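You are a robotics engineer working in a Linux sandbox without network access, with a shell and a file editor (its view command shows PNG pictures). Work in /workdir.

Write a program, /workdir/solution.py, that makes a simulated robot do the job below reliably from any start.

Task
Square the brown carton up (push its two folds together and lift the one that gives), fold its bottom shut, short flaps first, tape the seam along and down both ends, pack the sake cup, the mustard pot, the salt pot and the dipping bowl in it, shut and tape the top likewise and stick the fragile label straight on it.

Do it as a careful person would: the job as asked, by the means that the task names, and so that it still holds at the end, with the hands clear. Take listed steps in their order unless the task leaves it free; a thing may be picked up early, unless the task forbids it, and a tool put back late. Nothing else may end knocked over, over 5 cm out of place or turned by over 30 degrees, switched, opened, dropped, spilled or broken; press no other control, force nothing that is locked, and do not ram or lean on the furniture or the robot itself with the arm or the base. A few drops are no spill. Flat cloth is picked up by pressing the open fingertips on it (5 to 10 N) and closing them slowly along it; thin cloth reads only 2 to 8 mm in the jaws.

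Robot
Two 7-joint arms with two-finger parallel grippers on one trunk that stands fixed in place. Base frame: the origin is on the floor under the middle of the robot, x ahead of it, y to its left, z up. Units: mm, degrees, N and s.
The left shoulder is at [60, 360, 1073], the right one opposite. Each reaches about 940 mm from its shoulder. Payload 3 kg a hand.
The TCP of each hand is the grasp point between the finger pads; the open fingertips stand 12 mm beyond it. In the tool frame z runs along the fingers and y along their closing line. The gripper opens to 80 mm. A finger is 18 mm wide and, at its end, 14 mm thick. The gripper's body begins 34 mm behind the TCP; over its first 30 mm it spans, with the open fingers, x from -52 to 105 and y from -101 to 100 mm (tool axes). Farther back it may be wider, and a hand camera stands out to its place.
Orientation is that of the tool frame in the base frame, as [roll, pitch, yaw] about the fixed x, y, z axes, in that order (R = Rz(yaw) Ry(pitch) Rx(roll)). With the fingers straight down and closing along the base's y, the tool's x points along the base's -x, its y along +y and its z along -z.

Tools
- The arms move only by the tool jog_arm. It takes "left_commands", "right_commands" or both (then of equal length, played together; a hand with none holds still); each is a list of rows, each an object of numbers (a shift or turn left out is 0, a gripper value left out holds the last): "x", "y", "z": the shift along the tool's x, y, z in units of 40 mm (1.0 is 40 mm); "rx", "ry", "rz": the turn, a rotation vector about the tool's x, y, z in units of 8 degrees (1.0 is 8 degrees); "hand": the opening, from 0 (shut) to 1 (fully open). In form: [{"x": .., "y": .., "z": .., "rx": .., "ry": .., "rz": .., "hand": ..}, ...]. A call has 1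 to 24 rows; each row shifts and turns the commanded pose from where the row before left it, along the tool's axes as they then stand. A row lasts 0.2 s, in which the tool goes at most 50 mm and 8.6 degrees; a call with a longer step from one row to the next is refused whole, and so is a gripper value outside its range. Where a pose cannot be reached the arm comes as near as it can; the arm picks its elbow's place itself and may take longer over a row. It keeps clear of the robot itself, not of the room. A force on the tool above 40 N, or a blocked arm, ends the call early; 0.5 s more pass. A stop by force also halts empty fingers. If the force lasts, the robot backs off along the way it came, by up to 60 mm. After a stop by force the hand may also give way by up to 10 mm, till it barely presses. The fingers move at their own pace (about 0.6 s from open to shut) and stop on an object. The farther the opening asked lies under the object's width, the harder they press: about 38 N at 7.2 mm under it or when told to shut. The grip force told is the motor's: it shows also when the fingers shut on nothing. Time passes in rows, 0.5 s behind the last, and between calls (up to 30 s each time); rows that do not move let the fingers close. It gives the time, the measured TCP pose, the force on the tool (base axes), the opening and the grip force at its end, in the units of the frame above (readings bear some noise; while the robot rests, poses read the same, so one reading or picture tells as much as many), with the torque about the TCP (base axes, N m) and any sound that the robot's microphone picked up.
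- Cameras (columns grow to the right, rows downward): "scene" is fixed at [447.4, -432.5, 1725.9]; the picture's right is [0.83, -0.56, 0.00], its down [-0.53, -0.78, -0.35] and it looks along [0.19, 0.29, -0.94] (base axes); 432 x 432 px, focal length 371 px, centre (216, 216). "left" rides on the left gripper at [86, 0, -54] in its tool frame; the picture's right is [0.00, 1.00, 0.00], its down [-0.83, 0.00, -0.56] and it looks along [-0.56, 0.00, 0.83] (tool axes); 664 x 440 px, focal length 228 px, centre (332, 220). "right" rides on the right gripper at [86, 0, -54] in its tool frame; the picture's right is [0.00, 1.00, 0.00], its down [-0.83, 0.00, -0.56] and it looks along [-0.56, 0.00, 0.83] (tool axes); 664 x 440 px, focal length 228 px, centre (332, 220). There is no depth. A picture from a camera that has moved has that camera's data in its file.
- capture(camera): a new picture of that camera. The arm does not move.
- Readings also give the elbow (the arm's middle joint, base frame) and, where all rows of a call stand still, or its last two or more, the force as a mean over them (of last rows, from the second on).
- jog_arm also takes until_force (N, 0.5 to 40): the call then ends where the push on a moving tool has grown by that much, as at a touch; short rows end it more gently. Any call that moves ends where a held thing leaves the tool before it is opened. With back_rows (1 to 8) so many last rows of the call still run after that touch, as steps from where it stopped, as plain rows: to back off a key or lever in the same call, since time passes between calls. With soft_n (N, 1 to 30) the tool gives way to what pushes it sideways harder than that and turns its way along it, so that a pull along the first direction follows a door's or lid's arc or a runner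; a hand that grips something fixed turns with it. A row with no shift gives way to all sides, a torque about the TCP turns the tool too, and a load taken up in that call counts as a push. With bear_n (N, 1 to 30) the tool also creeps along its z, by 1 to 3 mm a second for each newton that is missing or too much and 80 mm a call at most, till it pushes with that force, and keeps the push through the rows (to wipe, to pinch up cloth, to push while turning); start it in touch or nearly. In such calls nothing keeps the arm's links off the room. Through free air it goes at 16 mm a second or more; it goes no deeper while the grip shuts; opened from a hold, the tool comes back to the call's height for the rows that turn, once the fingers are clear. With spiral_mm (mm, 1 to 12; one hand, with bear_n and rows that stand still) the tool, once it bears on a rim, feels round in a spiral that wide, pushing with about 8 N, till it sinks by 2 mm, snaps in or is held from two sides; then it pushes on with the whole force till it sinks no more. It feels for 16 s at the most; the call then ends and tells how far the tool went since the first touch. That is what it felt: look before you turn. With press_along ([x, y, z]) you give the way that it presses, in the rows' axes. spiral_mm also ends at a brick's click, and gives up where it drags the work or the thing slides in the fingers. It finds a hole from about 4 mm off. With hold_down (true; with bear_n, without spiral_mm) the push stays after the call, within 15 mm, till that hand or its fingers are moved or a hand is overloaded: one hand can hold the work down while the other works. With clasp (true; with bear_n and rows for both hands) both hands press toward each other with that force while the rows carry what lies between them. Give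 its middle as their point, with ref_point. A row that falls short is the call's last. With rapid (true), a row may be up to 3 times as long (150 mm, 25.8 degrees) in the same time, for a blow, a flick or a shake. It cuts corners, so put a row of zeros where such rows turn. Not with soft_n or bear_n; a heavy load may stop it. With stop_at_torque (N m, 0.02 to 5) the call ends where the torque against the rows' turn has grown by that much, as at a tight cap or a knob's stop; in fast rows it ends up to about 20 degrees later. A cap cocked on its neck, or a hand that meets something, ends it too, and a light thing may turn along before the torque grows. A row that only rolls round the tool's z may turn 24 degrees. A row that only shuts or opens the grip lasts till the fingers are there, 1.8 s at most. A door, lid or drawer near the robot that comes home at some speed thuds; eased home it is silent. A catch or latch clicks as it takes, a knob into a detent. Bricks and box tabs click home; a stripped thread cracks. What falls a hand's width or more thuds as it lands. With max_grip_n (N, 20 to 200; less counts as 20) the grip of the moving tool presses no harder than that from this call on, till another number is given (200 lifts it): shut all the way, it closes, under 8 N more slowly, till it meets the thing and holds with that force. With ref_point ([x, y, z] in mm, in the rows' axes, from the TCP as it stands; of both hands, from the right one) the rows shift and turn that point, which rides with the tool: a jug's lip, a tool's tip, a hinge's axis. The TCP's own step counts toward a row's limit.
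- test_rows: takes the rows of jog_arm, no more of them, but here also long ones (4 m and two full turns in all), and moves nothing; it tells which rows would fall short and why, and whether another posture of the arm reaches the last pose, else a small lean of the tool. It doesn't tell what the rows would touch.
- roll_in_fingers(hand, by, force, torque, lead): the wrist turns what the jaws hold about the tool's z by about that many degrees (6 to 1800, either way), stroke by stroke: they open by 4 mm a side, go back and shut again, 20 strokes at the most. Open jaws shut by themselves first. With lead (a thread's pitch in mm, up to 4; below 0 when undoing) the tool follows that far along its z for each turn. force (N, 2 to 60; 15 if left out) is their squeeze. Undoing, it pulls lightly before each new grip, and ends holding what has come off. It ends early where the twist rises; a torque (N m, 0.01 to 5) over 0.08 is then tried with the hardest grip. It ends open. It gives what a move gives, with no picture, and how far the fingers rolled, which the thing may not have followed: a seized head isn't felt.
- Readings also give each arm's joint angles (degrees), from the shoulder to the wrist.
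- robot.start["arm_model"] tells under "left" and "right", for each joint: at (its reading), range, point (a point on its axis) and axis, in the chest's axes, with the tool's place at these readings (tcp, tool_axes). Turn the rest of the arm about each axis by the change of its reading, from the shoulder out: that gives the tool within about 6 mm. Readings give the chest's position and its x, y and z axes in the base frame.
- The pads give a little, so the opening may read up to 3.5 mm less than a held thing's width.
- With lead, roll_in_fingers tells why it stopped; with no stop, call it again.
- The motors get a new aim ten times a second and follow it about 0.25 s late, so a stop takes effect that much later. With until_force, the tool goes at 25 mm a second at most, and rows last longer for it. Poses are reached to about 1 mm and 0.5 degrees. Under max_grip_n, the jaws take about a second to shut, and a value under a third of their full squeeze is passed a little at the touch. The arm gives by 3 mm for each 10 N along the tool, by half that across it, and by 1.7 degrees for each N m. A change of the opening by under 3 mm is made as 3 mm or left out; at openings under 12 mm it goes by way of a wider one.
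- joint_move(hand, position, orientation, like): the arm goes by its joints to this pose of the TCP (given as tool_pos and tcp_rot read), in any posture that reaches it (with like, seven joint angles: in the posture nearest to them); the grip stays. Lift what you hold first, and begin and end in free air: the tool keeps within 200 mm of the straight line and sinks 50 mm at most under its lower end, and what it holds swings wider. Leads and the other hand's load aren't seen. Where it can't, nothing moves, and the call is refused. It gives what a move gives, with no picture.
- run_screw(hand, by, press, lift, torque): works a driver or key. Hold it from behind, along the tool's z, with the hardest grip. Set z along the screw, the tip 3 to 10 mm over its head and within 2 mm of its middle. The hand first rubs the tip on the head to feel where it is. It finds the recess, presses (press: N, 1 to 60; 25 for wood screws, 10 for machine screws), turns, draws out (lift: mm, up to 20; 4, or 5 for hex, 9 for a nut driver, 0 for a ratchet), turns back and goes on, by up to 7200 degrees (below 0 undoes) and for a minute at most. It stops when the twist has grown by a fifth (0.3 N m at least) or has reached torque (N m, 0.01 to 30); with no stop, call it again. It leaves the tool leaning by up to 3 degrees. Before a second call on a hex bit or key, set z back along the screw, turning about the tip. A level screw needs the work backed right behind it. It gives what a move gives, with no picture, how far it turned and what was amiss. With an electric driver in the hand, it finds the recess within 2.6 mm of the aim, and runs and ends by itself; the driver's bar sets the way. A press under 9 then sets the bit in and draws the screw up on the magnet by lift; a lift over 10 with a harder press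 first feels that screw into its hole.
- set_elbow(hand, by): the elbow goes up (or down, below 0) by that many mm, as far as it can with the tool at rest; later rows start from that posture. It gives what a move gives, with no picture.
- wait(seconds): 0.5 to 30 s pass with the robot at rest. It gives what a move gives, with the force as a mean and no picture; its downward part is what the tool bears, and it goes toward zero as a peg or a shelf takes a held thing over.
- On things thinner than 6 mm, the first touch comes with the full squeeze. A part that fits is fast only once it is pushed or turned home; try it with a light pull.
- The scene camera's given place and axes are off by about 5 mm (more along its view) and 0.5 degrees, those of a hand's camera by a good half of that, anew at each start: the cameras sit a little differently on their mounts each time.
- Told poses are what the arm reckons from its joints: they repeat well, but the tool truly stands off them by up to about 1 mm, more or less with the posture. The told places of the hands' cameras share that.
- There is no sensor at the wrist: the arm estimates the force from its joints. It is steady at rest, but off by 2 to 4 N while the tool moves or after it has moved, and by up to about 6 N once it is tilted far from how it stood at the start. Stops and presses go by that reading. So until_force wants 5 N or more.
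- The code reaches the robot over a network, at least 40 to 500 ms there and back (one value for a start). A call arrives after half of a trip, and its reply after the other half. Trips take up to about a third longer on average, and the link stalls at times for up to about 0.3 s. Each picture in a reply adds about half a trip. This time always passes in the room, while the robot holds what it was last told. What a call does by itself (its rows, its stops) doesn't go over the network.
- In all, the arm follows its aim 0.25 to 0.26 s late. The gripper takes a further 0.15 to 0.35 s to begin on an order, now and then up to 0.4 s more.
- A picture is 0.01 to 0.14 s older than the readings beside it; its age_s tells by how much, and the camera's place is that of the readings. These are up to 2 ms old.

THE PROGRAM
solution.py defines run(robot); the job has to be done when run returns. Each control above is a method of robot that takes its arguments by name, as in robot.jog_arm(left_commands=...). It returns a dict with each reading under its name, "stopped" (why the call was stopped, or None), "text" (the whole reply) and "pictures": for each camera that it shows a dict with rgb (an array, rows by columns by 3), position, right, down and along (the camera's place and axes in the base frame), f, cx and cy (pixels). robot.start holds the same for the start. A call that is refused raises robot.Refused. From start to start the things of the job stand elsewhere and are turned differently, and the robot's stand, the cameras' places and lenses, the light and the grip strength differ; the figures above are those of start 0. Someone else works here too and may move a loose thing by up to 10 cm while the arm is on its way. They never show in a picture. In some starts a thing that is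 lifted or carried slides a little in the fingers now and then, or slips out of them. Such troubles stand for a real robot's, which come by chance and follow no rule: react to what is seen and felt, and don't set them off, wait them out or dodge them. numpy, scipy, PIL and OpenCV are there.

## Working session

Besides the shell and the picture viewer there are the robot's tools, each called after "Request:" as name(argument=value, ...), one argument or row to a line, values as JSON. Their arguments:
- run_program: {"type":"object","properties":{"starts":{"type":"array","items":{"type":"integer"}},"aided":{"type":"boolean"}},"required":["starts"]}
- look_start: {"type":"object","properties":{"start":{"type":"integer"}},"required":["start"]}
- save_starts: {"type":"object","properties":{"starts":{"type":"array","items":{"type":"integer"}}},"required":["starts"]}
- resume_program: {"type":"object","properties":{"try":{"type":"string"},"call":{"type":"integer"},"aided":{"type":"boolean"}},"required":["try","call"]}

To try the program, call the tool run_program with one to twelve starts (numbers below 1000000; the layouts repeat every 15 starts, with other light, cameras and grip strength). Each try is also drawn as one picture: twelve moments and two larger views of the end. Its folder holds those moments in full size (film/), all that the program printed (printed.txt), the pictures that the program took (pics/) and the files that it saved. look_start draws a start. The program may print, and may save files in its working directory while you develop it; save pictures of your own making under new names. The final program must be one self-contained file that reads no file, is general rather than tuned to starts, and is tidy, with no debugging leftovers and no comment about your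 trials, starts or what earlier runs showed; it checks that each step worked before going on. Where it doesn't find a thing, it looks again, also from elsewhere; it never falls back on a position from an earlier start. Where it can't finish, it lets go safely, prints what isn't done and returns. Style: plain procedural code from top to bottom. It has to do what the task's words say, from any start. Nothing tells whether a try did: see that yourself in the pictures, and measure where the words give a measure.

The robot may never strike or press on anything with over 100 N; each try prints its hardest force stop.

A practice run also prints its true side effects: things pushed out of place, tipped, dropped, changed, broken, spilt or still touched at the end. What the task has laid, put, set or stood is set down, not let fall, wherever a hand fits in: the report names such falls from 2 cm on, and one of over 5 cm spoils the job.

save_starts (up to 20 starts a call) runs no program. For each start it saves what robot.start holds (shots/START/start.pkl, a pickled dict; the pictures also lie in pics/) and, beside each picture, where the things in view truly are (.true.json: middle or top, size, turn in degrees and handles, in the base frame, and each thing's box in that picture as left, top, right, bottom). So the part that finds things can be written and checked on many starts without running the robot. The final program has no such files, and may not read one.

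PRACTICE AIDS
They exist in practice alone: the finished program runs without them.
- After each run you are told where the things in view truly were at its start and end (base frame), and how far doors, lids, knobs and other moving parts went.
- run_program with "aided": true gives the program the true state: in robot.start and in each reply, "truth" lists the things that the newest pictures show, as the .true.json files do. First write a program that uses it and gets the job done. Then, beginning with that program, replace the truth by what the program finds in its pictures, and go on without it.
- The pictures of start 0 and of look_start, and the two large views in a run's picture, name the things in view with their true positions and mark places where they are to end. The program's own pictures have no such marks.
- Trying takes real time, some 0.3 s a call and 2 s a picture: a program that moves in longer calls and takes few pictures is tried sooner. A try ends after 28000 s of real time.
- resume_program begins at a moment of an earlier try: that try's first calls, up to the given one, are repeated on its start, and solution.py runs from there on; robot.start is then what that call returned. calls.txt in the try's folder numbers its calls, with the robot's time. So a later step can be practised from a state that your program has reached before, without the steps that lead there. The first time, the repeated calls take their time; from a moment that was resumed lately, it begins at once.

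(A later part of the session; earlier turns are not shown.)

Request:
run_program(
  starts=[0,16,2,3,19,5,21,7,8,24,10,12],
  aided=true,
)

```text
start 0: the program ran to its end; ended at 393 s after 155 calls; force stops 0; side effects: mustard pot was let fall 4 cm into its place; salt pot was let fall 5 cm into its place; dipping bowl was let fall 5 cm into its place; picture: runs/081_start0/film.png
truly, at the start (base frame, mm): brown carton middle [759.0, -274.0, 742.0], turned -83.0 degrees; sake cup middle [710.0, 59.0, 760.0], turned 129.0 degrees; brown carton inside top [715.0, -280.0, 818.0], turned -83.0 degrees; mustard pot middle [655.0, 155.0, 761.0], turned -132.0 degrees; salt pot middle [787.0, -99.0, 759.0], turned -110.0 degrees; dipping bowl middle [639.0, -90.0, 757.0], turned -165.0 degrees; fragile label middle [831.0, 96.0, 815.0], turned -88.0 degrees; brown carton left bottom flap middle [671.0, -255.0, 748.0], turned to 0.0 degrees (shut 90.0, open 0.0); brown carton front bottom flap middle [671.0, -285.0, 742.0], turned to 0.0 degrees (shut 90.0, open 0.0); brown carton back bottom flap middle [689.0, -434.0, 751.0], turned to 0.0 degrees (shut 90.0, open 0.0); brown carton left wall middle [755.0, -244.0, 748.0], turned to 2.0 degrees (shut 90.0, open 0.0); label feeder middle [857.0, 97.0, 777.0], turned -88.0 degrees; brown carton back wall middle [777.0, -423.0, 751.0], turned to 178.0 degrees (shut 90.0, open 0.0); brown carton left top flap middle [839.0, -234.0, 748.0], turned to 0.0 degrees (shut 90.0, open 0.0)
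truly, at the end (base frame, mm): brown carton middle [759.0, -274.0, 742.0], turned -83.0 degrees; sake cup middle [695.0, -60.0, 760.0], turned 81.0 degrees; brown carton inside top [715.0, -280.0, 818.0], turned -83.0 degrees; mustard pot middle [714.0, 171.0, 761.0], turned 180.0 degrees; salt pot middle [685.0, 42.0, 759.0], turned 130.0 degrees; dipping bowl middle [754.0, -29.0, 757.0], turned 0.0 degrees; fragile label middle [831.0, 96.0, 815.0], turned -88.0 degrees; label feeder middle [857.0, 97.0, 777.0], turned -88.0 degrees; brown carton back bottom flap middle [689.0, -434.0, 751.0], turned to 0.0 degrees (shut 90.0, open 0.0); brown carton front bottom flap middle [671.0, -285.0, 742.0], turned to 0.0 degrees (shut 90.0, open 0.0); brown carton left wall middle [755.0, -244.0, 748.0], turned to 2.0 degrees (shut 90.0, open 0.0); brown carton left bottom flap middle [671.0, -255.0, 748.0], turned to 0.0 degrees (shut 90.0, open 0.0); brown carton left top flap middle [839.0, -234.0, 748.0], turned to 0.0 degrees (shut 90.0, open 0.0); brown carton back wall middle [777.0, -423.0, 751.0], turned to 178.0 degrees (shut 90.0, open 0.0)
truly, parts that move: brown carton left bottom flap turns from 90 (shut) to 0 (open) degrees: 0 at the start, 0 to 0 on the way, 0 at the end; brown carton front bottom flap turns from 90 (shut) to 0 (open) degrees: 0 at the start, 0 to 0 on the way, 0 at the end; brown carton back bottom flap turns from 90 (shut) to 0 (open) degrees: 0 at the start, 0 to 0 on the way, 0 at the end; brown carton left wall turns from 90 (shut) to 0 (open) degrees: 2 at the start, 2 to 2 on the way, 2 at the end; brown carton back wall turns from 90 (shut) to 0 (open) degrees: 178 at the start, 178 to 178 on the way, 178 at the end; brown carton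 left top flap turns from 90 (shut) to 0 (open) degrees: 0 at the start, 0 to 0 on the way, 0 at the end; brown carton back top flap turns from 90 (shut) to 0 (open) degrees: 0 at the start, 0 to 0 on the way, 0 at the end; brown carton front top flap turns from 90 (shut) to 0 (open) degrees: 0 at the start, 0 to 0 on the way, 0 at the end
OK to tipping 155

start 16: the program ran to its end; ended at 315 s after 127 calls; force stops 0; side effects: sake cup was let fall 3 cm into its place; picture: runs/081_start16/film.png
truly, at the start (base frame, mm): brown carton middle [714.0, -143.0, 742.0], turned -80.0 degrees; sake cup middle [595.0, 59.0, 760.0], turned -89.0 degrees; brown carton inside top [670.0, -151.0, 818.0], turned -80.0 degrees; mustard pot middle [776.0, 181.0, 761.0], turned 35.0 degrees; salt pot middle [687.0, 32.0, 759.0], turned -87.0 degrees; dipping bowl middle [888.0, -37.0, 757.0], turned 157.0 degrees; fragile label middle [903.0, 106.0, 815.0], turned -105.0 degrees; brown carton back bottom flap middle [653.0, -307.0, 751.0], turned to 0.0 degrees (shut 90.0, open 0.0); brown carton front bottom flap middle [626.0, -159.0, 742.0], turned to 0.0 degrees (shut 90.0, open 0.0); brown carton left bottom flap middle [625.0, -129.0, 748.0], turned to 0.0 degrees (shut 90.0, open 0.0); brown carton back wall middle [740.0, -291.0, 751.0], turned to 178.0 degrees (shut 90.0, open 0.0); brown carton left wall middle [708.0, -114.0, 748.0], turned to 2.0 degrees (shut 90.0, open 0.0); label feeder middle [928.0, 100.0, 777.0], turned -105.0 degrees; brown carton back top flap middle [828.0, -275.0, 751.0], turned to 0.0 degrees (shut 90.0, open 0.0)
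truly, at the end (base frame, mm): brown carton middle [714.0, -143.0, 742.0], turned -80.0 degrees; sake cup middle [701.0, 108.0, 766.0], turned 105.0 degrees; brown carton inside top [670.0, -151.0, 818.0], turned -80.0 degrees; mustard pot middle [776.0, 181.0, 761.0], turned 35.0 degrees; salt pot middle [775.0, 31.0, 768.0], turned 91.0 degrees; dipping bowl middle [888.0, -37.0, 757.0], turned 157.0 degrees; fragile label middle [903.0, 106.0, 815.0], turned -105.0 degrees; label feeder middle [928.0, 100.0, 777.0], turned -105.0 degrees; brown carton left top flap middle [792.0, -98.0, 748.0], turned to 0.0 degrees (shut 90.0, open 0.0); brown carton left wall middle [708.0, -114.0, 748.0], turned to 2.0 degrees (shut 90.0, open 0.0); brown carton front top flap middle [801.0, -127.0, 742.0], turned to 0.0 degrees (shut 90.0, open 0.0); brown carton left bottom flap middle [625.0, -129.0, 748.0], turned to 0.0 degrees (shut 90.0, open 0.0); brown carton front bottom flap middle [626.0, -159.0, 742.0], turned to 0.0 degrees (shut 90.0, open 0.0); brown carton back bottom flap middle [653.0, -307.0, 751.0], turned to 0.0 degrees (shut 90.0, open 0.0); brown carton back wall middle [740.0, -291.0, 751.0], turned to 178.0 degrees (shut 90.0, open 0.0)
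truly, parts that move: brown carton back bottom flap turns from 90 (shut) to 0 (open) degrees: 0 at the start, 0 to 0 on the way, 0 at the end; brown carton front bottom flap turns from 90 (shut) to 0 (open) degrees: 0 at the start, 0 to 0 on the way, 0 at the end; brown carton left bottom flap turns from 90 (shut) to 0 (open) degrees: 0 at the start, 0 to 0 on the way, 0 at the end; brown carton back wall turns from 90 (shut) to 0 (open) degrees: 178 at the start, 178 to 178 on the way, 178 at the end; brown carton left wall turns from 90 (shut) to 0 (open) degrees: 2 at the start, 2 to 2 on the way, 2 at the end; brown carton back top flap turns from 90 (shut) to 0 (open) degrees: 0 at the start, 0 to 0 on the way, 0 at the end; brown carton front top flap turns from 90 (shut) to 0 (open) degrees: 0 at the start, 0 to 0 on the way, 0 at the end; brown carton left top flap turns from 90 (shut) to 0 (open) degrees: 0 at the start, 0 to 0 on the way, 0 at the end
OK to tipping 127

start 2: the program ran to its end; ended at 390 s after 154 calls; force stops 0; side effects: none; picture: runs/081_start2/film.png
truly, at the start (base frame, mm): brown carton middle [712.0, -91.0, 742.0], turned -84.0 degrees; sake cup middle [866.0, 35.0, 760.0], turned 104.0 degrees; brown carton inside top [668.0, -95.0, 818.0], turned -84.0 degrees; mustard pot middle [576.0, 194.0, 761.0], turned -72.0 degrees; salt pot middle [733.0, 301.0, 759.0], turned 41.0 degrees; dipping bowl middle [766.0, 90.0, 757.0], turned -19.0 degrees; fragile label middle [887.0, 215.0, 815.0], turned -108.0 degrees; brown carton back bottom flap middle [641.0, -249.0, 751.0], turned to 0.0 degrees (shut 90.0, open 0.0); brown carton back wall middle [729.0, -240.0, 751.0], turned to 178.0 degrees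 (shut 90.0, open 0.0); brown carton front bottom flap middle [624.0, -100.0, 742.0], turned to 0.0 degrees (shut 90.0, open 0.0); brown carton left bottom flap middle [625.0, -70.0, 748.0], turned to 0.0 degrees (shut 90.0, open 0.0); brown carton back top flap middle [817.0, -230.0, 751.0], turned to 0.0 degrees (shut 90.0, open 0.0); brown carton left wall middle [709.0, -61.0, 748.0], turned to 2.0 degrees (shut 90.0, open 0.0); brown carton front top flap middle [801.0, -81.0, 742.0], turned to 0.0 degrees (shut 90.0, open 0.0); brown carton left top flap middle [794.0, -51.0, 748.0], turned to 0.0 degrees (shut 90.0, open 0.0); red tape gun middle [755.0, -463.0, 769.0], turned 10.0 degrees
truly, at the end (base frame, mm): sake cup middle [829.0, 76.0, 766.0], turned 120.0 degrees; brown carton inside top [668.0, -95.0, 818.0], turned -84.0 degrees; mustard pot middle [629.0, 125.0, 761.0], turned -137.0 degrees; salt pot middle [714.0, 223.0, 759.0], turned -55.0 degrees; dipping bowl middle [738.0, 112.0, 757.0], turned -157.0 degrees; fragile label middle [887.0, 215.0, 815.0], turned -108.0 degrees; brown carton left wall middle [709.0, -61.0, 748.0], turned to 2.0 degrees (shut 90.0, open 0.0); brown carton left top flap middle [794.0, -51.0, 748.0], turned to 0.0 degrees (shut 90.0, open 0.0); brown carton left bottom flap middle [625.0, -70.0, 748.0], turned to 0.0 degrees (shut 90.0, open 0.0); brown carton front top flap middle [801.0, -81.0, 742.0], turned to 0.0 degrees (shut 90.0, open 0.0); brown carton front bottom flap middle [624.0, -100.0, 742.0], turned to 0.0 degrees (shut 90.0, open 0.0); label feeder middle [912.0, 207.0, 777.0], turned -108.0 degrees; brown carton back bottom flap middle [641.0, -249.0, 751.0], turned to 0.0 degrees (shut 90.0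, open 0.0); brown carton back wall middle [729.0, -240.0, 751.0], turned to 178.0 degrees (shut 90.0, open 0.0); brown carton back top flap middle [817.0, -230.0, 751.0], turned to 0.0 degrees (shut 90.0, open 0.0); red tape gun middle [755.0, -463.0, 769.0], turned 10.0 degrees
truly, parts that move: brown carton back bottom flap turns from 90 (shut) to 0 (open) degrees: 0 at the start, 0 to 0 on the way, 0 at the end; brown carton back wall turns from 90 (shut) to 0 (open) degrees: 178 at the start, 178 to 178 on the way, 178 at the end; brown carton front bottom flap turns from 90 (shut) to 0 (open) degrees: 0 at the start, 0 to 0 on the way, 0 at the end; brown carton left bottom flap turns from 90 (shut) to 0 (open) degrees: 0 at the start, 0 to 0 on the way, 0 at the end; brown carton back top flap turns from 90 (shut) to 0 (open) degrees: 0 at the start, 0 to 0 on the way, 0 at the end; brown carton left wall turns from 90 (shut) to 0 (open) degrees: 2 at the start, 2 to 2 on the way, 2 at the end; brown carton front top flap turns from 90 (shut) to 0 (open) degrees: 0 at the start, 0 to 0 on the way, 0 at the end; brown carton left top flap turns from 90 (shut) to 0 (open) degrees: 0 at the start, 0 to 0 on the way, 0 at the end
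OK to tipping 154

start 3: the program ran to its end; ended at 395 s after 148 calls; force stops 0; side effects: none; picture: runs/081_start3/film.png
truly, at the start (base frame, mm): brown carton middle [712.0, -45.0, 742.0], turned -81.0 degrees; sake cup middle [661.0, 130.0, 760.0], turned 135.0 degrees; brown carton inside top [668.0, -52.0, 818.0], turned -81.0 degrees; mustard pot middle [667.0, 344.0, 761.0], turned -2.0 degrees; salt pot middle [657.0, 258.0, 759.0], turned -162.0 degrees; dipping bowl middle [762.0, 151.0, 757.0], turned 83.0 degrees; fragile label middle [864.0, 264.0, 815.0], turned -66.0 degrees; brown carton back bottom flap middle [648.0, -207.0, 751.0], turned to 0.0 degrees (shut 90.0, open 0.0); brown carton back wall middle [736.0, -193.0, 751.0], turned to 178.0 degrees (shut 90.0, open 0.0); brown carton front bottom flap middle [624.0, -59.0, 742.0], turned to 0.0 degrees (shut 90.0, open 0.0); brown carton left bottom flap middle [623.0, -29.0, 748.0], turned to 0.0 degrees (shut 90.0, open 0.0); brown carton left wall middle [707.0, -15.0, 748.0], turned to 2.0 degrees (shut 90.0, open 0.0); brown carton back top flap middle [824.0, -179.0, 751.0], turned to 0.0 degrees (shut 90.0, open 0.0); brown carton front top flap middle [800.0, -31.0, 742.0], turned to 0.0 degrees (shut 90.0, open 0.0); brown carton left top flap middle [791.0, -2.0, 748.0], turned to 0.0 degrees (shut 90.0, open 0.0); red tape gun middle [738.0, -480.0, 769.0], turned 14.0 degrees
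truly, at the end (base frame, mm): sake cup middle [637.0, 239.0, 766.0], turned -90.0 degrees; brown carton inside top [668.0, -52.0, 818.0], turned -81.0 degrees; mustard pot middle [793.0, 191.0, 761.0], turned -52.0 degrees; salt pot middle [699.0, 309.0, 759.0], turned -111.0 degrees; dipping bowl middle [678.0, 134.0, 757.0], turned 57.0 degrees; fragile label middle [864.0, 264.0, 815.0], turned -66.0 degrees; brown carton left wall middle [707.0, -15.0, 748.0], turned to 2.0 degrees (shut 90.0, open 0.0); brown carton left top flap middle [791.0, -2.0, 748.0], turned to 0.0 degrees (shut 90.0, open 0.0); brown carton front top flap middle [800.0, -31.0, 742.0], turned to 0.0 degrees (shut 90.0, open 0.0); brown carton left bottom flap middle [623.0, -29.0, 748.0], turned to 0.0 degrees (shut 90.0, open 0.0); brown carton front bottom flap middle [624.0, -59.0, 742.0], turned to 0.0 degrees (shut 90.0, open 0.0); label feeder middle [888.0, 275.0, 777.0], turned -66.0 degrees; brown carton back wall middle [736.0, -193.0, 751.0], turned to 178.0 degrees (shut 90.0, open 0.0); brown carton back top flap middle [824.0, -179.0, 751.0], turned to 0.0 degrees (shut 90.0, open 0.0); brown carton back bottom flap middle [648.0, -207.0, 751.0], turned to 0.0 degrees (shut 90.0, open 0.0); red tape gun middle [738.0, -480.0, 769.0], turned 14.0 degrees
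truly, parts that move: brown carton back bottom flap turns from 90 (shut) to 0 (open) degrees: 0 at the start, 0 to 0 on the way, 0 at the end; brown carton back wall turns from 90 (shut) to 0 (open) degrees: 178 at the start, 178 to 178 on the way, 178 at the end; brown carton front bottom flap turns from 90 (shut) to 0 (open) degrees: 0 at the start, 0 to 0 on the way, 0 at the end; brown carton left bottom flap turns from 90 (shut) to 0 (open) degrees: 0 at the start, 0 to 0 on the way, 0 at the end; brown carton left wall turns from 90 (shut) to 0 (open) degrees: 2 at the start, 2 to 2 on the way, 2 at the end; brown carton back top flap turns from 90 (shut) to 0 (open) degrees: 0 at the start, 0 to 0 on the way, 0 at the end; brown carton front top flap turns from 90 (shut) to 0 (open) degrees: 0 at the start, 0 to 0 on the way, 0 at the end; brown carton left top flap turns from 90 (shut) to 0 (open) degrees: 0 at the start, 0 to 0 on the way, 0 at the end
OK to tipping 148

start 19: the program ran to its end; ended at 335 s after 140 calls; force stops 0; side effects: pk sake broken; pk sake was dropped, not set down; sake cup was let fall 6078 cm into its place; picture: runs/081_start19/film.png
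truly, at the start (base frame, mm): brown carton middle [740.0, 25.0, 742.0], turned -90.0 degrees; sake cup middle [583.0, 235.0, 760.0], turned -5.0 degrees; brown carton inside top [695.0, 25.0, 818.0], turned -90.0 degrees; mustard pot middle [771.0, 281.0, 761.0], turned 44.0 degrees; salt pot middle [793.0, 163.0, 759.0], turned -165.0 degrees; dipping bowl middle [798.0, 399.0, 757.0], turned 105.0 degrees; fragile label middle [860.0, 280.0, 815.0], turned -90.0 degrees; brown carton back bottom flap middle [651.0, -125.0, 751.0], turned to 0.0 degrees (shut 90.0, open 0.0); brown carton back wall middle [740.0, -125.0, 751.0], turned to 178.0 degrees (shut 90.0, open 0.0); brown carton back top flap middle [829.0, -125.0, 751.0], turned to 0.0 degrees (shut 90.0, open 0.0); brown carton front bottom flap middle [651.0, 25.0, 742.0], turned to 0.0 degrees (shut 90.0, open 0.0); brown carton left bottom flap middle [655.0, 55.0, 748.0], turned to 0.0 degrees (shut 90.0, open 0.0); brown carton left wall middle [740.0, 55.0, 748.0], turned to 2.0 degrees (shut 90.0, open 0.0); red tape gun middle [774.0, -391.0, 769.0], turned 10.0 degrees; label feeder middle [886.0, 280.0, 777.0], turned -90.0 degrees; brown carton front top flap middle [829.0, 25.0, 742.0], turned to 0.0 degrees (shut 90.0, open 0.0)
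truly, at the end (base frame, mm): sake cup middle [-4752.0, 9965.0, -60013.0], turned 53.0 degrees; brown carton inside top [696.0, 23.0, 819.0], turned -90.0 degrees; mustard pot middle [669.0, 229.0, 761.0], turned 120.0 degrees; salt pot middle [767.0, 182.0, 759.0], turned 179.0 degrees; dipping bowl middle [798.0, 399.0, 757.0], turned 105.0 degrees; fragile label middle [860.0, 280.0, 815.0], turned -90.0 degrees; brown carton left wall middle [741.0, 53.0, 748.0], turned to 2.0 degrees (shut 90.0, open 0.0); brown carton left bottom flap middle [656.0, 53.0, 748.0], turned to 0.0 degrees (shut 90.0, open 0.0); brown carton left top flap middle [826.0, 54.0, 748.0], turned to 0.0 degrees (shut 90.0, open 0.0); brown carton front bottom flap middle [652.0, 23.0, 742.0], turned to -0.0 degrees (shut 90.0, open 0.0); brown carton front top flap middle [830.0, 23.0, 742.0], turned to 0.0 degrees (shut 90.0, open 0.0); brown carton back wall middle [741.0, -127.0, 751.0], turned to 178.0 degrees (shut 90.0, open 0.0); brown carton back bottom flap middle [653.0, -127.0, 751.0], turned to 0.0 degrees (shut 90.0, open 0.0); brown carton back top flap middle [830.0, -126.0, 751.0], turned to 0.0 degrees (shut 90.0, open 0.0); brown carton right wall middle [742.0, -157.0, 744.0], turned to 2.0 degrees (shut 90.0, open 0.0); brown carton right bottom flap middle [657.0, -157.0, 744.0], turned to -0.0 degrees (shut 90.0, open 0.0)
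truly, parts that move: brown carton back bottom flap turns from 90 (shut) to 0 (open) degrees: 0 at the start, 0 to 0 on the way, 0 at the end; brown carton back wall turns from 90 (shut) to 0 (open) degrees: 178 at the start, 178 to 178 on the way, 178 at the end; brown carton back top flap turns from 90 (shut) to 0 (open) degrees: 0 at the start, 0 to 0 on the way, 0 at the end; brown carton front bottom flap turns from 90 (shut) to 0 (open) degrees: 0 at the start, 0 to 0 on the way, -0 at the end; brown carton left bottom flap turns from 90 (shut) to 0 (open) degrees: 0 at the start, 0 to 0 on the way, 0 at the end; brown carton left wall turns from 90 (shut) to 0 (open) degrees: 2 at the start, 2 to 2 on the way, 2 at the end; brown carton front top flap turns from 90 (shut) to 0 (open) degrees: 0 at the start, 0 to 0 on the way, 0 at the end; brown carton left top flap turns from 90 (shut) to 0 (open) degrees: 0 at the start, 0 to 0 on the way, 0 at the end
OK to tipping 140

start 5: the program ran to its end; ended at 391 s after 151 calls; force stops 0; side effects: none; picture: runs/081_start5/film.png
truly, at the start (base frame, mm): brown carton middle [692.0, -90.0, 742.0], turned -97.0 degrees; sake cup middle [624.0, 100.0, 760.0], turned -112.0 degrees; brown carton inside top [648.0, -84.0, 818.0], turned -97.0 degrees; mustard pot middle [709.0, 166.0, 761.0], turned 99.0 degrees; salt pot middle [779.0, 75.0, 759.0], turned -42.0 degrees; dipping bowl middle [614.0, 308.0, 757.0], turned 28.0 degrees; fragile label middle [894.0, 219.0, 815.0], turned -106.0 degrees; brown carton back bottom flap middle [586.0, -228.0, 751.0], turned to 0.0 degrees (shut 90.0, open 0.0); brown carton back wall middle [674.0, -239.0, 751.0], turned to 178.0 degrees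 (shut 90.0, open 0.0); brown carton front bottom flap middle [604.0, -79.0, 742.0], turned to 0.0 degrees (shut 90.0, open 0.0); brown carton left bottom flap middle [611.0, -50.0, 748.0], turned to 0.0 degrees (shut 90.0, open 0.0); brown carton left wall middle [696.0, -60.0, 748.0], turned to 2.0 degrees (shut 90.0, open 0.0); brown carton back top flap middle [763.0, -249.0, 751.0], turned to 0.0 degrees (shut 90.0, open 0.0); brown carton front top flap middle [780.0, -100.0, 742.0], turned to 0.0 degrees (shut 90.0, open 0.0); brown carton left top flap middle [780.0, -70.0, 748.0], turned to 0.0 degrees (shut 90.0, open 0.0); red tape gun middle [771.0, -445.0, 769.0], turned 19.0 degrees
truly, at the end (base frame, mm): 
truly, parts that move: brown carton back bottom flap turns from 90 (shut) to 0 (open) degrees: 0 at the start, 0 to 0 on the way, 0 at the end; brown carton back wall turns from 90 (shut) to 0 (open) degrees: 178 at the start, 178 to 178 on the way, 178 at the end; brown carton front bottom flap turns from 90 (shut) to 0 (open) degrees: 0 at the start, 0 to 0 on the way, 0 at the end; brown carton left bottom flap turns from 90 (shut) to 0 (open) degrees: 0 at the start, 0 to 0 on the way, 0 at the end; brown carton left wall turns from 90 (shut) to 0 (open) degrees: 2 at the start, 2 to 2 on the way, 2 at the end; brown carton back top flap turns from 90 (shut) to 0 (open) degrees: 0 at the start, 0 to 0 on the way, 0 at the end; brown carton front top flap turns from 90 (shut) to 0 (open) degrees: 0 at the start, 0 to 0 on the way, 0 at the end; brown carton left top flap turns from 90 (shut) to 0 (open) degrees: 0 at the start, 0 to 0 on the way, 0 at the end
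OK to tipping 151

start 21: the program ran to its end; ended at 267 s after 113 calls; force stops 0; side effects: none; picture: runs/081_start21/film.png
truly, at the start (base frame, mm): brown carton middle [712.0, -159.0, 742.0], turned -99.0 degrees; sake cup middle [798.0, 165.0, 760.0], turned 172.0 degrees; brown carton inside top [668.0, -152.0, 818.0], turned -99.0 degrees; mustard pot middle [887.0, -34.0, 761.0], turned -3.0 degrees; salt pot middle [788.0, 3.0, 759.0], turned 97.0 degrees; dipping bowl middle [788.0, 239.0, 757.0], turned 85.0 degrees; fragile label middle [897.0, 153.0, 815.0], turned -107.0 degrees; brown carton back bottom flap middle [600.0, -293.0, 751.0], turned to 0.0 degrees (shut 90.0, open 0.0); brown carton front bottom flap middle [624.0, -145.0, 742.0], turned to 0.0 degrees (shut 90.0, open 0.0); brown carton left bottom flap middle [633.0, -116.0, 748.0], turned to 0.0 degrees (shut 90.0, open 0.0); brown carton back wall middle [687.0, -307.0, 751.0], turned to 178.0 degrees (shut 90.0, open 0.0); brown carton left wall middle [716.0, -130.0, 748.0], turned to 2.0 degrees (shut 90.0, open 0.0); brown carton back top flap middle [775.0, -322.0, 751.0], turned to 0.0 degrees (shut 90.0, open 0.0); brown carton front top flap middle [799.0, -174.0, 742.0], turned to 0.0 degrees (shut 90.0, open 0.0); brown carton left top flap middle [800.0, -143.0, 748.0], turned to 0.0 degrees (shut 90.0, open 0.0); label feeder middle [922.0, 145.0, 777.0], turned -107.0 degrees
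truly, at the end (base frame, mm): brown carton middle [712.0, -159.0, 742.0], turned -99.0 degrees; sake cup middle [753.0, 130.0, 760.0], turned 62.0 degrees; brown carton inside top [668.0, -152.0, 818.0], turned -99.0 degrees; mustard pot middle [887.0, -34.0, 761.0], turned -3.0 degrees; salt pot middle [688.0, 192.0, 768.0], turned 135.0 degrees; dipping bowl middle [788.0, 239.0, 757.0], turned 85.0 degrees; fragile label middle [897.0, 153.0, 815.0], turned -107.0 degrees; label feeder middle [922.0, 145.0, 777.0], turned -107.0 degrees; brown carton left wall middle [716.0, -130.0, 748.0], turned to 2.0 degrees (shut 90.0, open 0.0); brown carton left bottom flap middle [633.0, -116.0, 748.0], turned to 0.0 degrees (shut 90.0, open 0.0); brown carton left top flap middle [800.0, -143.0, 748.0], turned to 0.0 degrees (shut 90.0, open 0.0); brown carton front bottom flap middle [624.0, -145.0, 742.0], turned to 0.0 degrees (shut 90.0, open 0.0); brown carton back bottom flap middle [600.0, -293.0, 751.0], turned to 0.0 degrees (shut 90.0, open 0.0); brown carton front top flap middle [799.0, -174.0, 742.0], turned to 0.0 degrees (shut 90.0, open 0.0); brown carton back wall middle [687.0, -307.0, 751.0], turned to 178.0 degrees (shut 90.0, open 0.0)
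truly, parts that move: brown carton back bottom flap turns from 90 (shut) to 0 (open) degrees: 0 at the start, 0 to 0 on the way, 0 at the end; brown carton front bottom flap turns from 90 (shut) to 0 (open) degrees: 0 at the start, 0 to 0 on the way, 0 at the end; brown carton left bottom flap turns from 90 (shut) to 0 (open) degrees: 0 at the start, 0 to 0 on the way, 0 at the end; brown carton back wall turns from 90 (shut) to 0 (open) degrees: 178 at the start, 178 to 178 on the way, 178 at the end; brown carton left wall turns from 90 (shut) to 0 (open) degrees: 2 at the start, 2 to 2 on the way, 2 at the end; brown carton back top flap turns from 90 (shut) to 0 (open) degrees: 0 at the start, 0 to 0 on the way, 0 at the end; brown carton front top flap turns from 90 (shut) to 0 (open) degrees: 0 at the start, 0 to 0 on the way, 0 at the end; brown carton left top flap turns from 90 (shut) to 0 (open) degrees: 0 at the start, 0 to 0 on the way, 0 at the end
OK to tipping 113

start 7: the program ran to its end; ended at 295 s after 117 calls; force stops 0; side effects: sake cup was let fall 3 cm into its place; picture: runs/081_start7/film.png
truly, at the start (base frame, mm): sake cup middle [678.0, -4.0, 760.0], turned 106.0 degrees; brown carton inside top [663.0, -311.0, 818.0], turned -67.0 degrees; mustard pot middle [596.0, 170.0, 761.0], turned -150.0 degrees; salt pot middle [910.0, -175.0, 759.0], turned -180.0 degrees; dipping bowl middle [777.0, 128.0, 757.0], turned -15.0 degrees; fragile label middle [865.0, 55.0, 815.0], turned -95.0 degrees; brown carton left bottom flap middle [614.0, -299.0, 748.0], turned to 0.0 degrees (shut 90.0, open 0.0); brown carton front bottom flap middle [622.0, -329.0, 742.0], turned to 0.0 degrees (shut 90.0, open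 0.0); brown carton back bottom flap middle [680.0, -467.0, 751.0], turned to 0.0 degrees (shut 90.0, open 0.0); brown carton left wall middle [692.0, -267.0, 748.0], turned to 2.0 degrees (shut 90.0, open 0.0); brown carton right bottom flap middle [695.0, -493.0, 744.0], turned to -0.0 degrees (shut 90.0, open 0.0); brown carton back wall middle [762.0, -433.0, 751.0], turned to 178.0 degrees (shut 90.0, open 0.0); brown carton left top flap middle [771.0, -234.0, 748.0], turned to 0.0 degrees (shut 90.0, open 0.0); brown carton front top flap middle [786.0, -260.0, 742.0], turned to 0.0 degrees (shut 90.0, open 0.0)
truly, at the end (base frame, mm): brown carton middle [704.0, -294.0, 742.0], turned -67.0 degrees; sake cup middle [757.0, 29.0, 760.0], turned -132.0 degrees; brown carton inside top [663.0, -311.0, 818.0], turned -67.0 degrees; mustard pot middle [596.0, 170.0, 761.0], turned -150.0 degrees; salt pot middle [695.0, 111.0, 759.0], turned 98.0 degrees; dipping bowl middle [777.0, 128.0, 757.0], turned -15.0 degrees; fragile label middle [865.0, 55.0, 815.0], turned -95.0 degrees; label feeder middle [891.0, 53.0, 777.0], turned -95.0 degrees; brown carton back bottom flap middle [680.0, -467.0, 751.0], turned to 0.0 degrees (shut 90.0, open 0.0); brown carton front bottom flap middle [622.0, -329.0, 742.0], turned to 0.0 degrees (shut 90.0, open 0.0); brown carton left bottom flap middle [614.0, -299.0, 748.0], turned to 0.0 degrees (shut 90.0, open 0.0); brown carton left top flap middle [771.0, -234.0, 748.0], turned to 0.0 degrees (shut 90.0, open 0.0); brown carton back wall middle [762.0, -433.0, 751.0], turned to 178.0 degrees (shut 90.0, open 0.0); brown carton left wall middle [692.0, -267.0, 748.0], turned to 2.0 degrees (shut 90.0, open 0.0);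 brown carton front top flap middle [786.0, -260.0, 742.0], turned to 0.0 degrees (shut 90.0, open 0.0)
truly, parts that move: brown carton left bottom flap turns from 90 (shut) to 0 (open) degrees: 0 at the start, 0 to 0 on the way, 0 at the end; brown carton front bottom flap turns from 90 (shut) to 0 (open) degrees: 0 at the start, 0 to 0 on the way, 0 at the end; brown carton back bottom flap turns from 90 (shut) to 0 (open) degrees: 0 at the start, 0 to 0 on the way, 0 at the end; brown carton left wall turns from 90 (shut) to 0 (open) degrees: 2 at the start, 2 to 2 on the way, 2 at the end; brown carton right bottom flap turns from 90 (shut) to 0 (open) degrees: -0 at the start, -0 to -0 on the way, -0 at the end; brown carton back wall turns from 90 (shut) to 0 (open) degrees: 178 at the start, 178 to 178 on the way, 178 at the end; brown carton left top flap turns from 90 (shut) to 0 (open) degrees: 0 at the start, 0 to 0 on the way, 0 at the end; brown carton front top flap turns from 90 (shut) to 0 (open) degrees: 0 at the start, 0 to 0 on the way, 0 at the end
OK to tipping 117

start 8: the program ran to its end; ended at 383 s after 152 calls; force stops 0; side effects: sake cup was let fall 5 cm into its place; mustard pot was let fall 2 cm into its place; picture: runs/081_start8/film.png
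truly, at the start (base frame, mm): brown carton middle [757.0, -215.0, 742.0], turned -77.0 degrees; sake cup middle [710.0, -36.0, 760.0], turned -23.0 degrees; brown carton inside top [714.0, -225.0, 818.0], turned -77.0 degrees; mustard pot middle [730.0, 153.0, 761.0], turned 20.0 degrees; salt pot middle [636.0, 178.0, 759.0], turned -172.0 degrees; dipping bowl middle [596.0, 74.0, 757.0], turned -175.0 degrees; fragile label middle [909.0, 89.0, 815.0], turned -81.0 degrees; brown carton left bottom flap middle [668.0, -204.0, 748.0], turned to 0.0 degrees (shut 90.0, open 0.0); brown carton front bottom flap middle [670.0, -235.0, 742.0], turned to 0.0 degrees (shut 90.0, open 0.0); brown carton left wall middle [751.0, -186.0, 748.0], turned to 2.0 degrees (shut 90.0, open 0.0); brown carton back bottom flap middle [703.0, -381.0, 751.0], turned to 0.0 degrees (shut 90.0, open 0.0); brown carton right bottom flap middle [713.0, -409.0, 744.0], turned to -0.0 degrees (shut 90.0, open 0.0); brown carton back wall middle [790.0, -362.0, 751.0], turned to 178.0 degrees (shut 90.0, open 0.0); brown carton left top flap middle [833.0, -167.0, 748.0], turned to 0.0 degrees (shut 90.0, open 0.0); label feeder middle [935.0, 93.0, 777.0], turned -81.0 degrees; brown carton front top flap middle [844.0, -196.0, 742.0], turned to 0.0 degrees (shut 90.0, open 0.0)
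truly, at the end (base frame, mm): brown carton middle [757.0, -215.0, 742.0], turned -77.0 degrees; sake cup middle [757.0, 188.0, 760.0], turned 120.0 degrees; brown carton inside top [714.0, -225.0, 818.0], turned -77.0 degrees; mustard pot middle [790.0, -22.0, 761.0], turned -35.0 degrees; salt pot middle [661.0, 74.0, 768.0], turned -105.0 degrees; dipping bowl middle [792.0, 72.0, 757.0], turned 174.0 degrees; fragile label middle [909.0, 89.0, 815.0], turned -81.0 degrees; label feeder middle [935.0, 93.0, 777.0], turned -81.0 degrees; brown carton left wall middle [751.0, -186.0, 748.0], turned to 2.0 degrees (shut 90.0, open 0.0); brown carton left top flap middle [833.0, -167.0, 748.0], turned to 0.0 degrees (shut 90.0, open 0.0); brown carton back bottom flap middle [703.0, -381.0, 751.0], turned to 0.0 degrees (shut 90.0, open 0.0); brown carton left bottom flap middle [668.0, -204.0, 748.0], turned to 0.0 degrees (shut 90.0, open 0.0); brown carton right bottom flap middle [713.0, -409.0, 744.0], turned to -0.0 degrees (shut 90.0, open 0.0); brown carton front top flap middle [844.0, -196.0, 742.0], turned to 0.0 degrees (shut 90.0, open 0.0); brown carton front bottom flap middle [670.0, -235.0, 742.0], turned to 0.0 degrees (shut 90.0, open 0.0)
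truly, parts that move: brown carton left bottom flap turns from 90 (shut) to 0 (open) degrees: 0 at the start, 0 to 0 on the way, 0 at the end; brown carton front bottom flap turns from 90 (shut) to 0 (open) degrees: 0 at the start, 0 to 0 on the way, 0 at the end; brown carton left wall turns from 90 (shut) to 0 (open) degrees: 2 at the start, 2 to 2 on the way, 2 at the end; brown carton back bottom flap turns from 90 (shut) to 0 (open) degrees: 0 at the start, 0 to 0 on the way, 0 at the end; brown carton right bottom flap turns from 90 (shut) to 0 (open) degrees: -0 at the start, -0 to -0 on the way, -0 at the end; brown carton back wall turns from 90 (shut) to 0 (open) degrees: 178 at the start, 178 to 178 on the way, 178 at the end; brown carton left top flap turns from 90 (shut) to 0 (open) degrees: 0 at the start, 0 to 0 on the way, 0 at the end; brown carton front top flap turns from 90 (shut) to 0 (open) degrees: 0 at the start, 0 to 0 on the way, 0 at the end
OK to tipping 152

start 24: the program ran to its end; ended at 388 s after 151 calls; force stops 0; side effects: salt pot was let fall 3 cm into its place; picture: runs/081_start24/film.png
truly, at the start (base frame, mm): brown carton middle [746.0, -152.0, 742.0], turned -90.0 degrees; sake cup middle [662.0, 43.0, 760.0], turned 145.0 degrees; brown carton inside top [701.0, -152.0, 818.0], turned -90.0 degrees; mustard pot middle [629.0, 248.0, 761.0], turned -92.0 degrees; salt pot middle [759.0, 186.0, 759.0], turned -168.0 degrees; dipping bowl middle [790.0, 51.0, 757.0], turned -19.0 degrees; fragile label middle [888.0, 140.0, 815.0], turned -81.0 degrees; brown carton front bottom flap middle [657.0, -153.0, 742.0], turned to 0.0 degrees (shut 90.0, open 0.0); brown carton left bottom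 flap middle [661.0, -123.0, 748.0], turned to 0.0 degrees (shut 90.0, open 0.0); brown carton back bottom flap middle [658.0, -303.0, 751.0], turned to 0.0 degrees (shut 90.0, open 0.0); brown carton right bottom flap middle [663.0, -333.0, 744.0], turned to -0.0 degrees (shut 90.0, open 0.0); brown carton left wall middle [746.0, -122.0, 748.0], turned to 2.0 degrees (shut 90.0, open 0.0); brown carton back wall middle [747.0, -302.0, 751.0], turned to 178.0 degrees (shut 90.0, open 0.0); brown carton right wall middle [747.0, -332.0, 744.0], turned to 2.0 degrees (shut 90.0, open 0.0); brown carton left top flap middle [831.0, -121.0, 748.0], turned to 0.0 degrees (shut 90.0, open 0.0); brown carton front top flap middle [835.0, -151.0, 742.0], turned to 0.0 degrees (shut 90.0, open 0.0)
truly, at the end (base frame, mm): brown carton middle [746.0, -152.0, 742.0], turned -90.0 degrees; sake cup middle [662.0, 96.0, 765.0], turned 31.0 degrees; brown carton inside top [701.0, -152.0, 818.0], turned -90.0 degrees; mustard pot middle [709.0, -9.0, 761.0], turned -86.0 degrees; salt pot middle [734.0, 168.0, 759.0], turned -159.0 degrees; dipping bowl middle [796.0, 57.0, 757.0], turned -36.0 degrees; fragile label middle [888.0, 140.0, 815.0], turned -81.0 degrees; label feeder middle [914.0, 144.0, 777.0], turned -81.0 degrees; brown carton left wall middle [746.0, -122.0, 748.0], turned to 2.0 degrees (shut 90.0, open 0.0); brown carton left bottom flap middle [661.0, -123.0, 748.0], turned to 0.0 degrees (shut 90.0, open 0.0); brown carton left top flap middle [831.0, -121.0, 748.0], turned to 0.0 degrees (shut 90.0, open 0.0); brown carton front bottom flap middle [657.0, -153.0, 742.0], turned to 0.0 degrees (shut 90.0, open 0.0); brown carton front top flap middle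 [835.0, -151.0, 742.0], turned to 0.0 degrees (shut 90.0, open 0.0); brown carton right bottom flap middle [663.0, -333.0, 744.0], turned to -0.0 degrees (shut 90.0, open 0.0); brown carton back bottom flap middle [658.0, -303.0, 751.0], turned to 0.0 degrees (shut 90.0, open 0.0); carton leaflet middle [1018.0, -170.0, 873.0], turned -95.0 degrees
truly, parts that move: brown carton front bottom flap turns from 90 (shut) to 0 (open) degrees: 0 at the start, 0 to 0 on the way, 0 at the end; brown carton left bottom flap turns from 90 (shut) to 0 (open) degrees: 0 at the start, 0 to 0 on the way, 0 at the end; brown carton back bottom flap turns from 90 (shut) to 0 (open) degrees: 0 at the start, 0 to 0 on the way, 0 at the end; brown carton right bottom flap turns from 90 (shut) to 0 (open) degrees: -0 at the start, -0 to -0 on the way, -0 at the end; brown carton left wall turns from 90 (shut) to 0 (open) degrees: 2 at the start, 2 to 2 on the way, 2 at the end; brown carton back wall turns from 90 (shut) to 0 (open) degrees: 178 at the start, 178 to 178 on the way, 178 at the end; brown carton right wall turns from 90 (shut) to 0 (open) degrees: 2 at the start, 2 to 2 on the way, 2 at the end; brown carton left top flap turns from 90 (shut) to 0 (open) degrees: 0 at the start, 0 to 0 on the way, 0 at the end
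OK to tipping 151

start 10: the program ran to its end; ended at 343 s after 145 calls; force stops 0; side effects: pk mustard was dropped, not set down; sake cup was let fall 3 cm into its place; mustard pot was let fall 5 cm into its place; picture: runs/081_start10/film.png
truly, at the start (base frame, mm): brown carton middle [758.0, -144.0, 742.0], turned -90.0 degrees; sake cup middle [721.0, 102.0, 760.0], turned 0.0 degrees; brown carton inside top [713.0, -144.0, 818.0], turned -90.0 degrees; mustard pot middle [783.0, 21.0, 761.0], turned 158.0 degrees; salt pot middle [767.0, 193.0, 759.0], turned 63.0 degrees; dipping bowl middle [639.0, 199.0, 757.0], turned 67.0 degrees; fragile label middle [898.0, 83.0, 815.0], turned -98.0 degrees; brown carton back bottom flap middle [668.0, -294.0, 751.0], turned to 0.0 degrees (shut 90.0, open 0.0); brown carton back wall middle [756.0, -294.0, 751.0], turned to 178.0 degrees (shut 90.0, open 0.0); brown carton front bottom flap middle [669.0, -144.0, 742.0], turned to 0.0 degrees (shut 90.0, open 0.0); brown carton left bottom flap middle [673.0, -114.0, 748.0], turned to 0.0 degrees (shut 90.0, open 0.0); brown carton left wall middle [758.0, -114.0, 748.0], turned to 2.0 degrees (shut 90.0, open 0.0); brown carton back top flap middle [845.0, -295.0, 751.0], turned to 0.0 degrees (shut 90.0, open 0.0)
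truly, at the end (base frame, mm): brown carton middle [758.0, -144.0, 742.0], turned -90.0 degrees; sake cup middle [774.0, 34.0, 760.0], turned -142.0 degrees; brown carton inside top [713.0, -144.0, 818.0], turned -90.0 degrees; mustard pot middle [773.0, 96.0, 761.0], turned 87.0 degrees; salt pot middle [767.0, 193.0, 759.0], turned 63.0 degrees; dipping bowl middle [701.0, 88.0, 757.0], turned 93.0 degrees; fragile label middle [898.0, 83.0, 815.0], turned -98.0 degrees; label feeder middle [924.0, 80.0, 777.0], turned -98.0 degrees; brown carton left wall middle [758.0, -114.0, 748.0], turned to 2.0 degrees (shut 90.0, open 0.0); brown carton left bottom flap middle [673.0, -114.0, 748.0], turned to 0.0 degrees (shut 90.0, open 0.0); brown carton left top flap middle [843.0, -115.0, 748.0], turned to 0.0 degrees (shut 90.0, open 0.0); brown carton front bottom flap middle [669.0, -144.0, 742.0], turned to 0.0 degrees (shut 90.0, open 0.0); brown carton front top flap middle [846.0, -145.0, 742.0], turned to 0.0 degrees (shut 90.0, open 0.0); brown carton back bottom flap middle [668.0, -294.0, 751.0], turned to 0.0 degrees (shut 90.0, open 0.0); brown carton back wall middle [756.0, -294.0, 751.0], turned to 178.0 degrees (shut 90.0, open 0.0)
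truly, parts that move: brown carton back bottom flap turns from 90 (shut) to 0 (open) degrees: 0 at the start, 0 to 0 on the way, 0 at the end; brown carton back wall turns from 90 (shut) to 0 (open) degrees: 178 at the start, 178 to 178 on the way, 178 at the end; brown carton front bottom flap turns from 90 (shut) to 0 (open) degrees: 0 at the start, 0 to 0 on the way, 0 at the end; brown carton left bottom flap turns from 90 (shut) to 0 (open) degrees: 0 at the start, 0 to 0 on the way, 0 at the end; brown carton left wall turns from 90 (shut) to 0 (open) degrees: 2 at the start, 2 to 2 on the way, 2 at the end; brown carton back top flap turns from 90 (shut) to 0 (open) degrees: 0 at the start, 0 to 0 on the way, 0 at the end; brown carton front top flap turns from 90 (shut) to 0 (open) degrees: 0 at the start, 0 to 0 on the way, 0 at the end; brown carton left top flap turns from 90 (shut) to 0 (open) degrees: 0 at the start, 0 to 0 on the way, 0 at the end
OK to tipping 145

start 12: the program ran to its end; ended at 325 s after 129 calls; force stops 0; side effects: pk dip is still touched; sake cup was let fall 4 cm into its place; picture: runs/081_start12/film.png
truly, at the start (base frame, mm): brown carton middle [736.0, -35.0, 742.0], turned -82.0 degrees; sake cup middle [728.0, 129.0, 760.0], turned 131.0 degrees; brown carton inside top [692.0, -41.0, 818.0], turned -82.0 degrees; mustard pot middle [748.0, 405.0, 761.0], turned -166.0 degrees; salt pot middle [661.0, 399.0, 759.0], turned -73.0 degrees; dipping bowl middle [656.0, 264.0, 757.0], turned 8.0 degrees; fragile label middle [873.0, 322.0, 815.0], turned -120.0 degrees; brown carton back bottom flap middle [668.0, -196.0, 751.0], turned to 0.0 degrees (shut 90.0, open 0.0); brown carton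 front bottom flap middle [648.0, -47.0, 742.0], turned to 0.0 degrees (shut 90.0, open 0.0); brown carton left bottom flap middle [648.0, -17.0, 748.0], turned to 0.0 degrees (shut 90.0, open 0.0); brown carton back wall middle [756.0, -184.0, 751.0], turned to 178.0 degrees (shut 90.0, open 0.0); brown carton left wall middle [732.0, -5.0, 748.0], turned to 2.0 degrees (shut 90.0, open 0.0); brown carton back top flap middle [844.0, -172.0, 751.0], turned to 0.0 degrees (shut 90.0, open 0.0); brown carton front top flap middle [824.0, -23.0, 742.0], turned to 0.0 degrees (shut 90.0, open 0.0); brown carton left top flap middle [816.0, 6.0, 748.0], turned to 0.0 degrees (shut 90.0, open 0.0)
truly, at the end (base frame, mm): brown carton middle [736.0, -35.0, 742.0], turned -82.0 degrees; sake cup middle [754.0, 318.0, 760.0], turned -9.0 degrees; brown carton inside top [692.0, -41.0, 818.0], turned -82.0 degrees; mustard pot middle [748.0, 405.0, 761.0], turned -166.0 degrees; salt pot middle [713.0, 185.0, 768.0], turned 180.0 degrees; dipping bowl middle [651.0, 275.0, 812.0], turned -61.0 degrees; fragile label middle [873.0, 322.0, 815.0], turned -120.0 degrees; label feeder middle [895.0, 309.0, 777.0], turned -120.0 degrees; brown carton left bottom flap middle [648.0, -17.0, 748.0], turned to 0.0 degrees (shut 90.0, open 0.0); brown carton left wall middle [732.0, -5.0, 748.0], turned to 2.0 degrees (shut 90.0, open 0.0); brown carton left top flap middle [816.0, 6.0, 748.0], turned to 0.0 degrees (shut 90.0, open 0.0); brown carton front bottom flap middle [648.0, -47.0, 742.0], turned to 0.0 degrees (shut 90.0, open 0.0); brown carton front top flap middle [824.0, -23.0, 742.0], turned to 0.0 degrees (shut 90.0, open 0.0); brown carton right bottom flap middle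 [676.0, -225.0, 744.0], turned to -0.0 degrees (shut 90.0, open 0.0); red tape gun middle [784.0, -420.0, 769.0], turned -10.0 degrees
truly, parts that move: brown carton back bottom flap turns from 90 (shut) to 0 (open) degrees: 0 at the start, 0 to 0 on the way, 0 at the end; brown carton front bottom flap turns from 90 (shut) to 0 (open) degrees: 0 at the start, 0 to 0 on the way, 0 at the end; brown carton left bottom flap turns from 90 (shut) to 0 (open) degrees: 0 at the start, 0 to 0 on the way, 0 at the end; brown carton back wall turns from 90 (shut) to 0 (open) degrees: 178 at the start, 178 to 178 on the way, 178 at the end; brown carton left wall turns from 90 (shut) to 0 (open) degrees: 2 at the start, 2 to 2 on the way, 2 at the end; brown carton back top flap turns from 90 (shut) to 0 (open) degrees: 0 at the start, 0 to 0 on the way, 0 at the end; brown carton front top flap turns from 90 (shut) to 0 (open) degrees: 0 at the start, 0 to 0 on the way, 0 at the end; brown carton left top flap turns from 90 (shut) to 0 (open) degrees: 0 at the start, 0 to 0 on the way, 0 at the end
FAILED in tipping 126 RuntimeError('a pose is out of reach, row 1: joint 6 at its end (1 is at the shoulder); short by 6.0 mm')
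```

```bash
cd /workdir; grep -h CASE runs/081_start*/log.txt | sed -E "s/CASE (\w+).*'centre': \[([^]]*)\].*'tilt': ([0-9]+).*/\1 \3/" | sort | uniq -c | awk '{printf "%s %s:%s, ",$2,$3,$1}'; echo; grep -n "cup\[" runs/081_start19/log.txt | cut -c1-130 | head -12; tail -14 runs/081_start12/log.txt | cut -c1-200; grep -c "left the tool" runs/081_start*/log.txt | tr '\n' ' '
```

```text
dipping 0:18, mustard 0:14, mustard 90:2, sake 0:17, sake 132:1, sake 178:1, sake 55:1, sake 90:8, salt 0:14, salt 172:1, salt 43:1, salt 90:10, 
3:1 survey:9 L[1,0,-2]w80 R[1,2,1]w80  C[740,25,742]/-90/0 lw=2 bowl[798,399,757] labe[860,280,815]/-90 feed[886,280,777]/-90 must
47:36 grip_pot:6 R[0,0,2]w42 stopped in row 6 (right hand): the held thing left the tool; the commanded pose is now the measured o
97:83 grip_pot:4 L[3,-1,-4]w50  lw=2 must[754,344,761] cup[600,144,760]t180 salt[672,232,768]t90
98:84 grip_pot:6 L[2,-1,-5]w50  lw=2 cup[616,145,820]t180
99:85 tipping:18 L[0,0,0]w50  lw=2 cup[611,191,827]t105
100:86 tipping:19 L[0,1,1]w50  lw=2 cup[613,192,812]t105
101:87 leave_pot:1 L[0,0,2]w70  lw=2 cup[457,175,373]t121
102:88 leave_pot:2 L[-1,1,1]w70 heard: crash lw=2 cup[-4752,9965,-60013]t132
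117 grip_pot:4 L[-1,0,2]w53  lw=2
118 grip_pot:6 L[-2,0,-2]w53  lw=2 bowl[809,192,817]
119 tipping:18 L[-2,-1,1]w53  lw=2 bowl[677,260,881]t43
120 tipping:18 L[-1,0,2]w53 left hand out of reach, approached as far as the arm can: row 7 (row 7: joint 6 at its end (1 is at the shoulder); short by 12.0 m lw=2 bowl[645,275,834]t53
121 tipping:19 L[-2,0,1]w53 left hand out of reach, approached as far as the arm can: row 2 (row 2: joint 6 at its end (1 is at the shoulder); short by 6.0 mm lw=2 bowl[648,275,826]t53
122 tipping:19 L[-2,0,2]w53 left hand out of reach, approached as far as the arm can: row 2 (row 2: joint 6 at its end (1 is at the shoulder); short by 6.0 mm lw=2 bowl[649,275,819]t52
123 tipping:19 L[-2,-1,0]w53 left hand out of reach, approached as far as the arm can: row 1 (row 1: joint 6 at its end (1 is at the shoulder); short by 3.0 mm lw=2 bowl[650,276,816]t52
124 tipping:19 L[-2,0,1]w53 left hand out of reach, approached as far as the arm can: row 1 (row 1: joint 6 at its end (1 is at the shoulder); short by 3.0 mm lw=2 bowl[651,276,815]t52
125 tipping:19 L[-2,0,0]w53 left hand out of reach, approached as far as the arm can: row 1 (row 1: joint 6 at its end (1 is at the shoulder); short by 3.0 mm lw=2 bowl[651,276,813]t52
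126 tipping:19 L[-2,1,1]w53 left hand out of reach, approached as far as the arm can: row 1 (row 1: joint 6 at its end (1 is at the shoulder); short by 6.0 mm lw=2 bowl[652,275,812]t52
run:1752 tipping:1670 move_one:212 move:1729 move:205 move:1729 move:205 move:1729 move:205 move:1729 move:205 move:1729 move:205 move:1729 move:203 require:123
127 run:14 cap left C[736,-35,742]/-82/0 lw=2 bowl[651,275,812]t52
128 run:14 cap right C[736,-35,742]/-82/0 lw=2
129 run:14 cap scene C[736,-35,742]/-82/0 lw=2
runs/081_start0/log.txt:0 runs/081_start10/log.txt:0 runs/081_start12/log.txt:0 runs/081_start16/log.txt:0 runs/081_start19/log.txt:1 runs/081_start2/log.txt:0 runs/081_start21/log.txt:0 runs/081_start24/log.txt:0 runs/081_start3/log.txt:0 runs/081_start5/log.txt:0 runs/081_start7/log.txt:0 runs/081_start8/log.txt:1 
```

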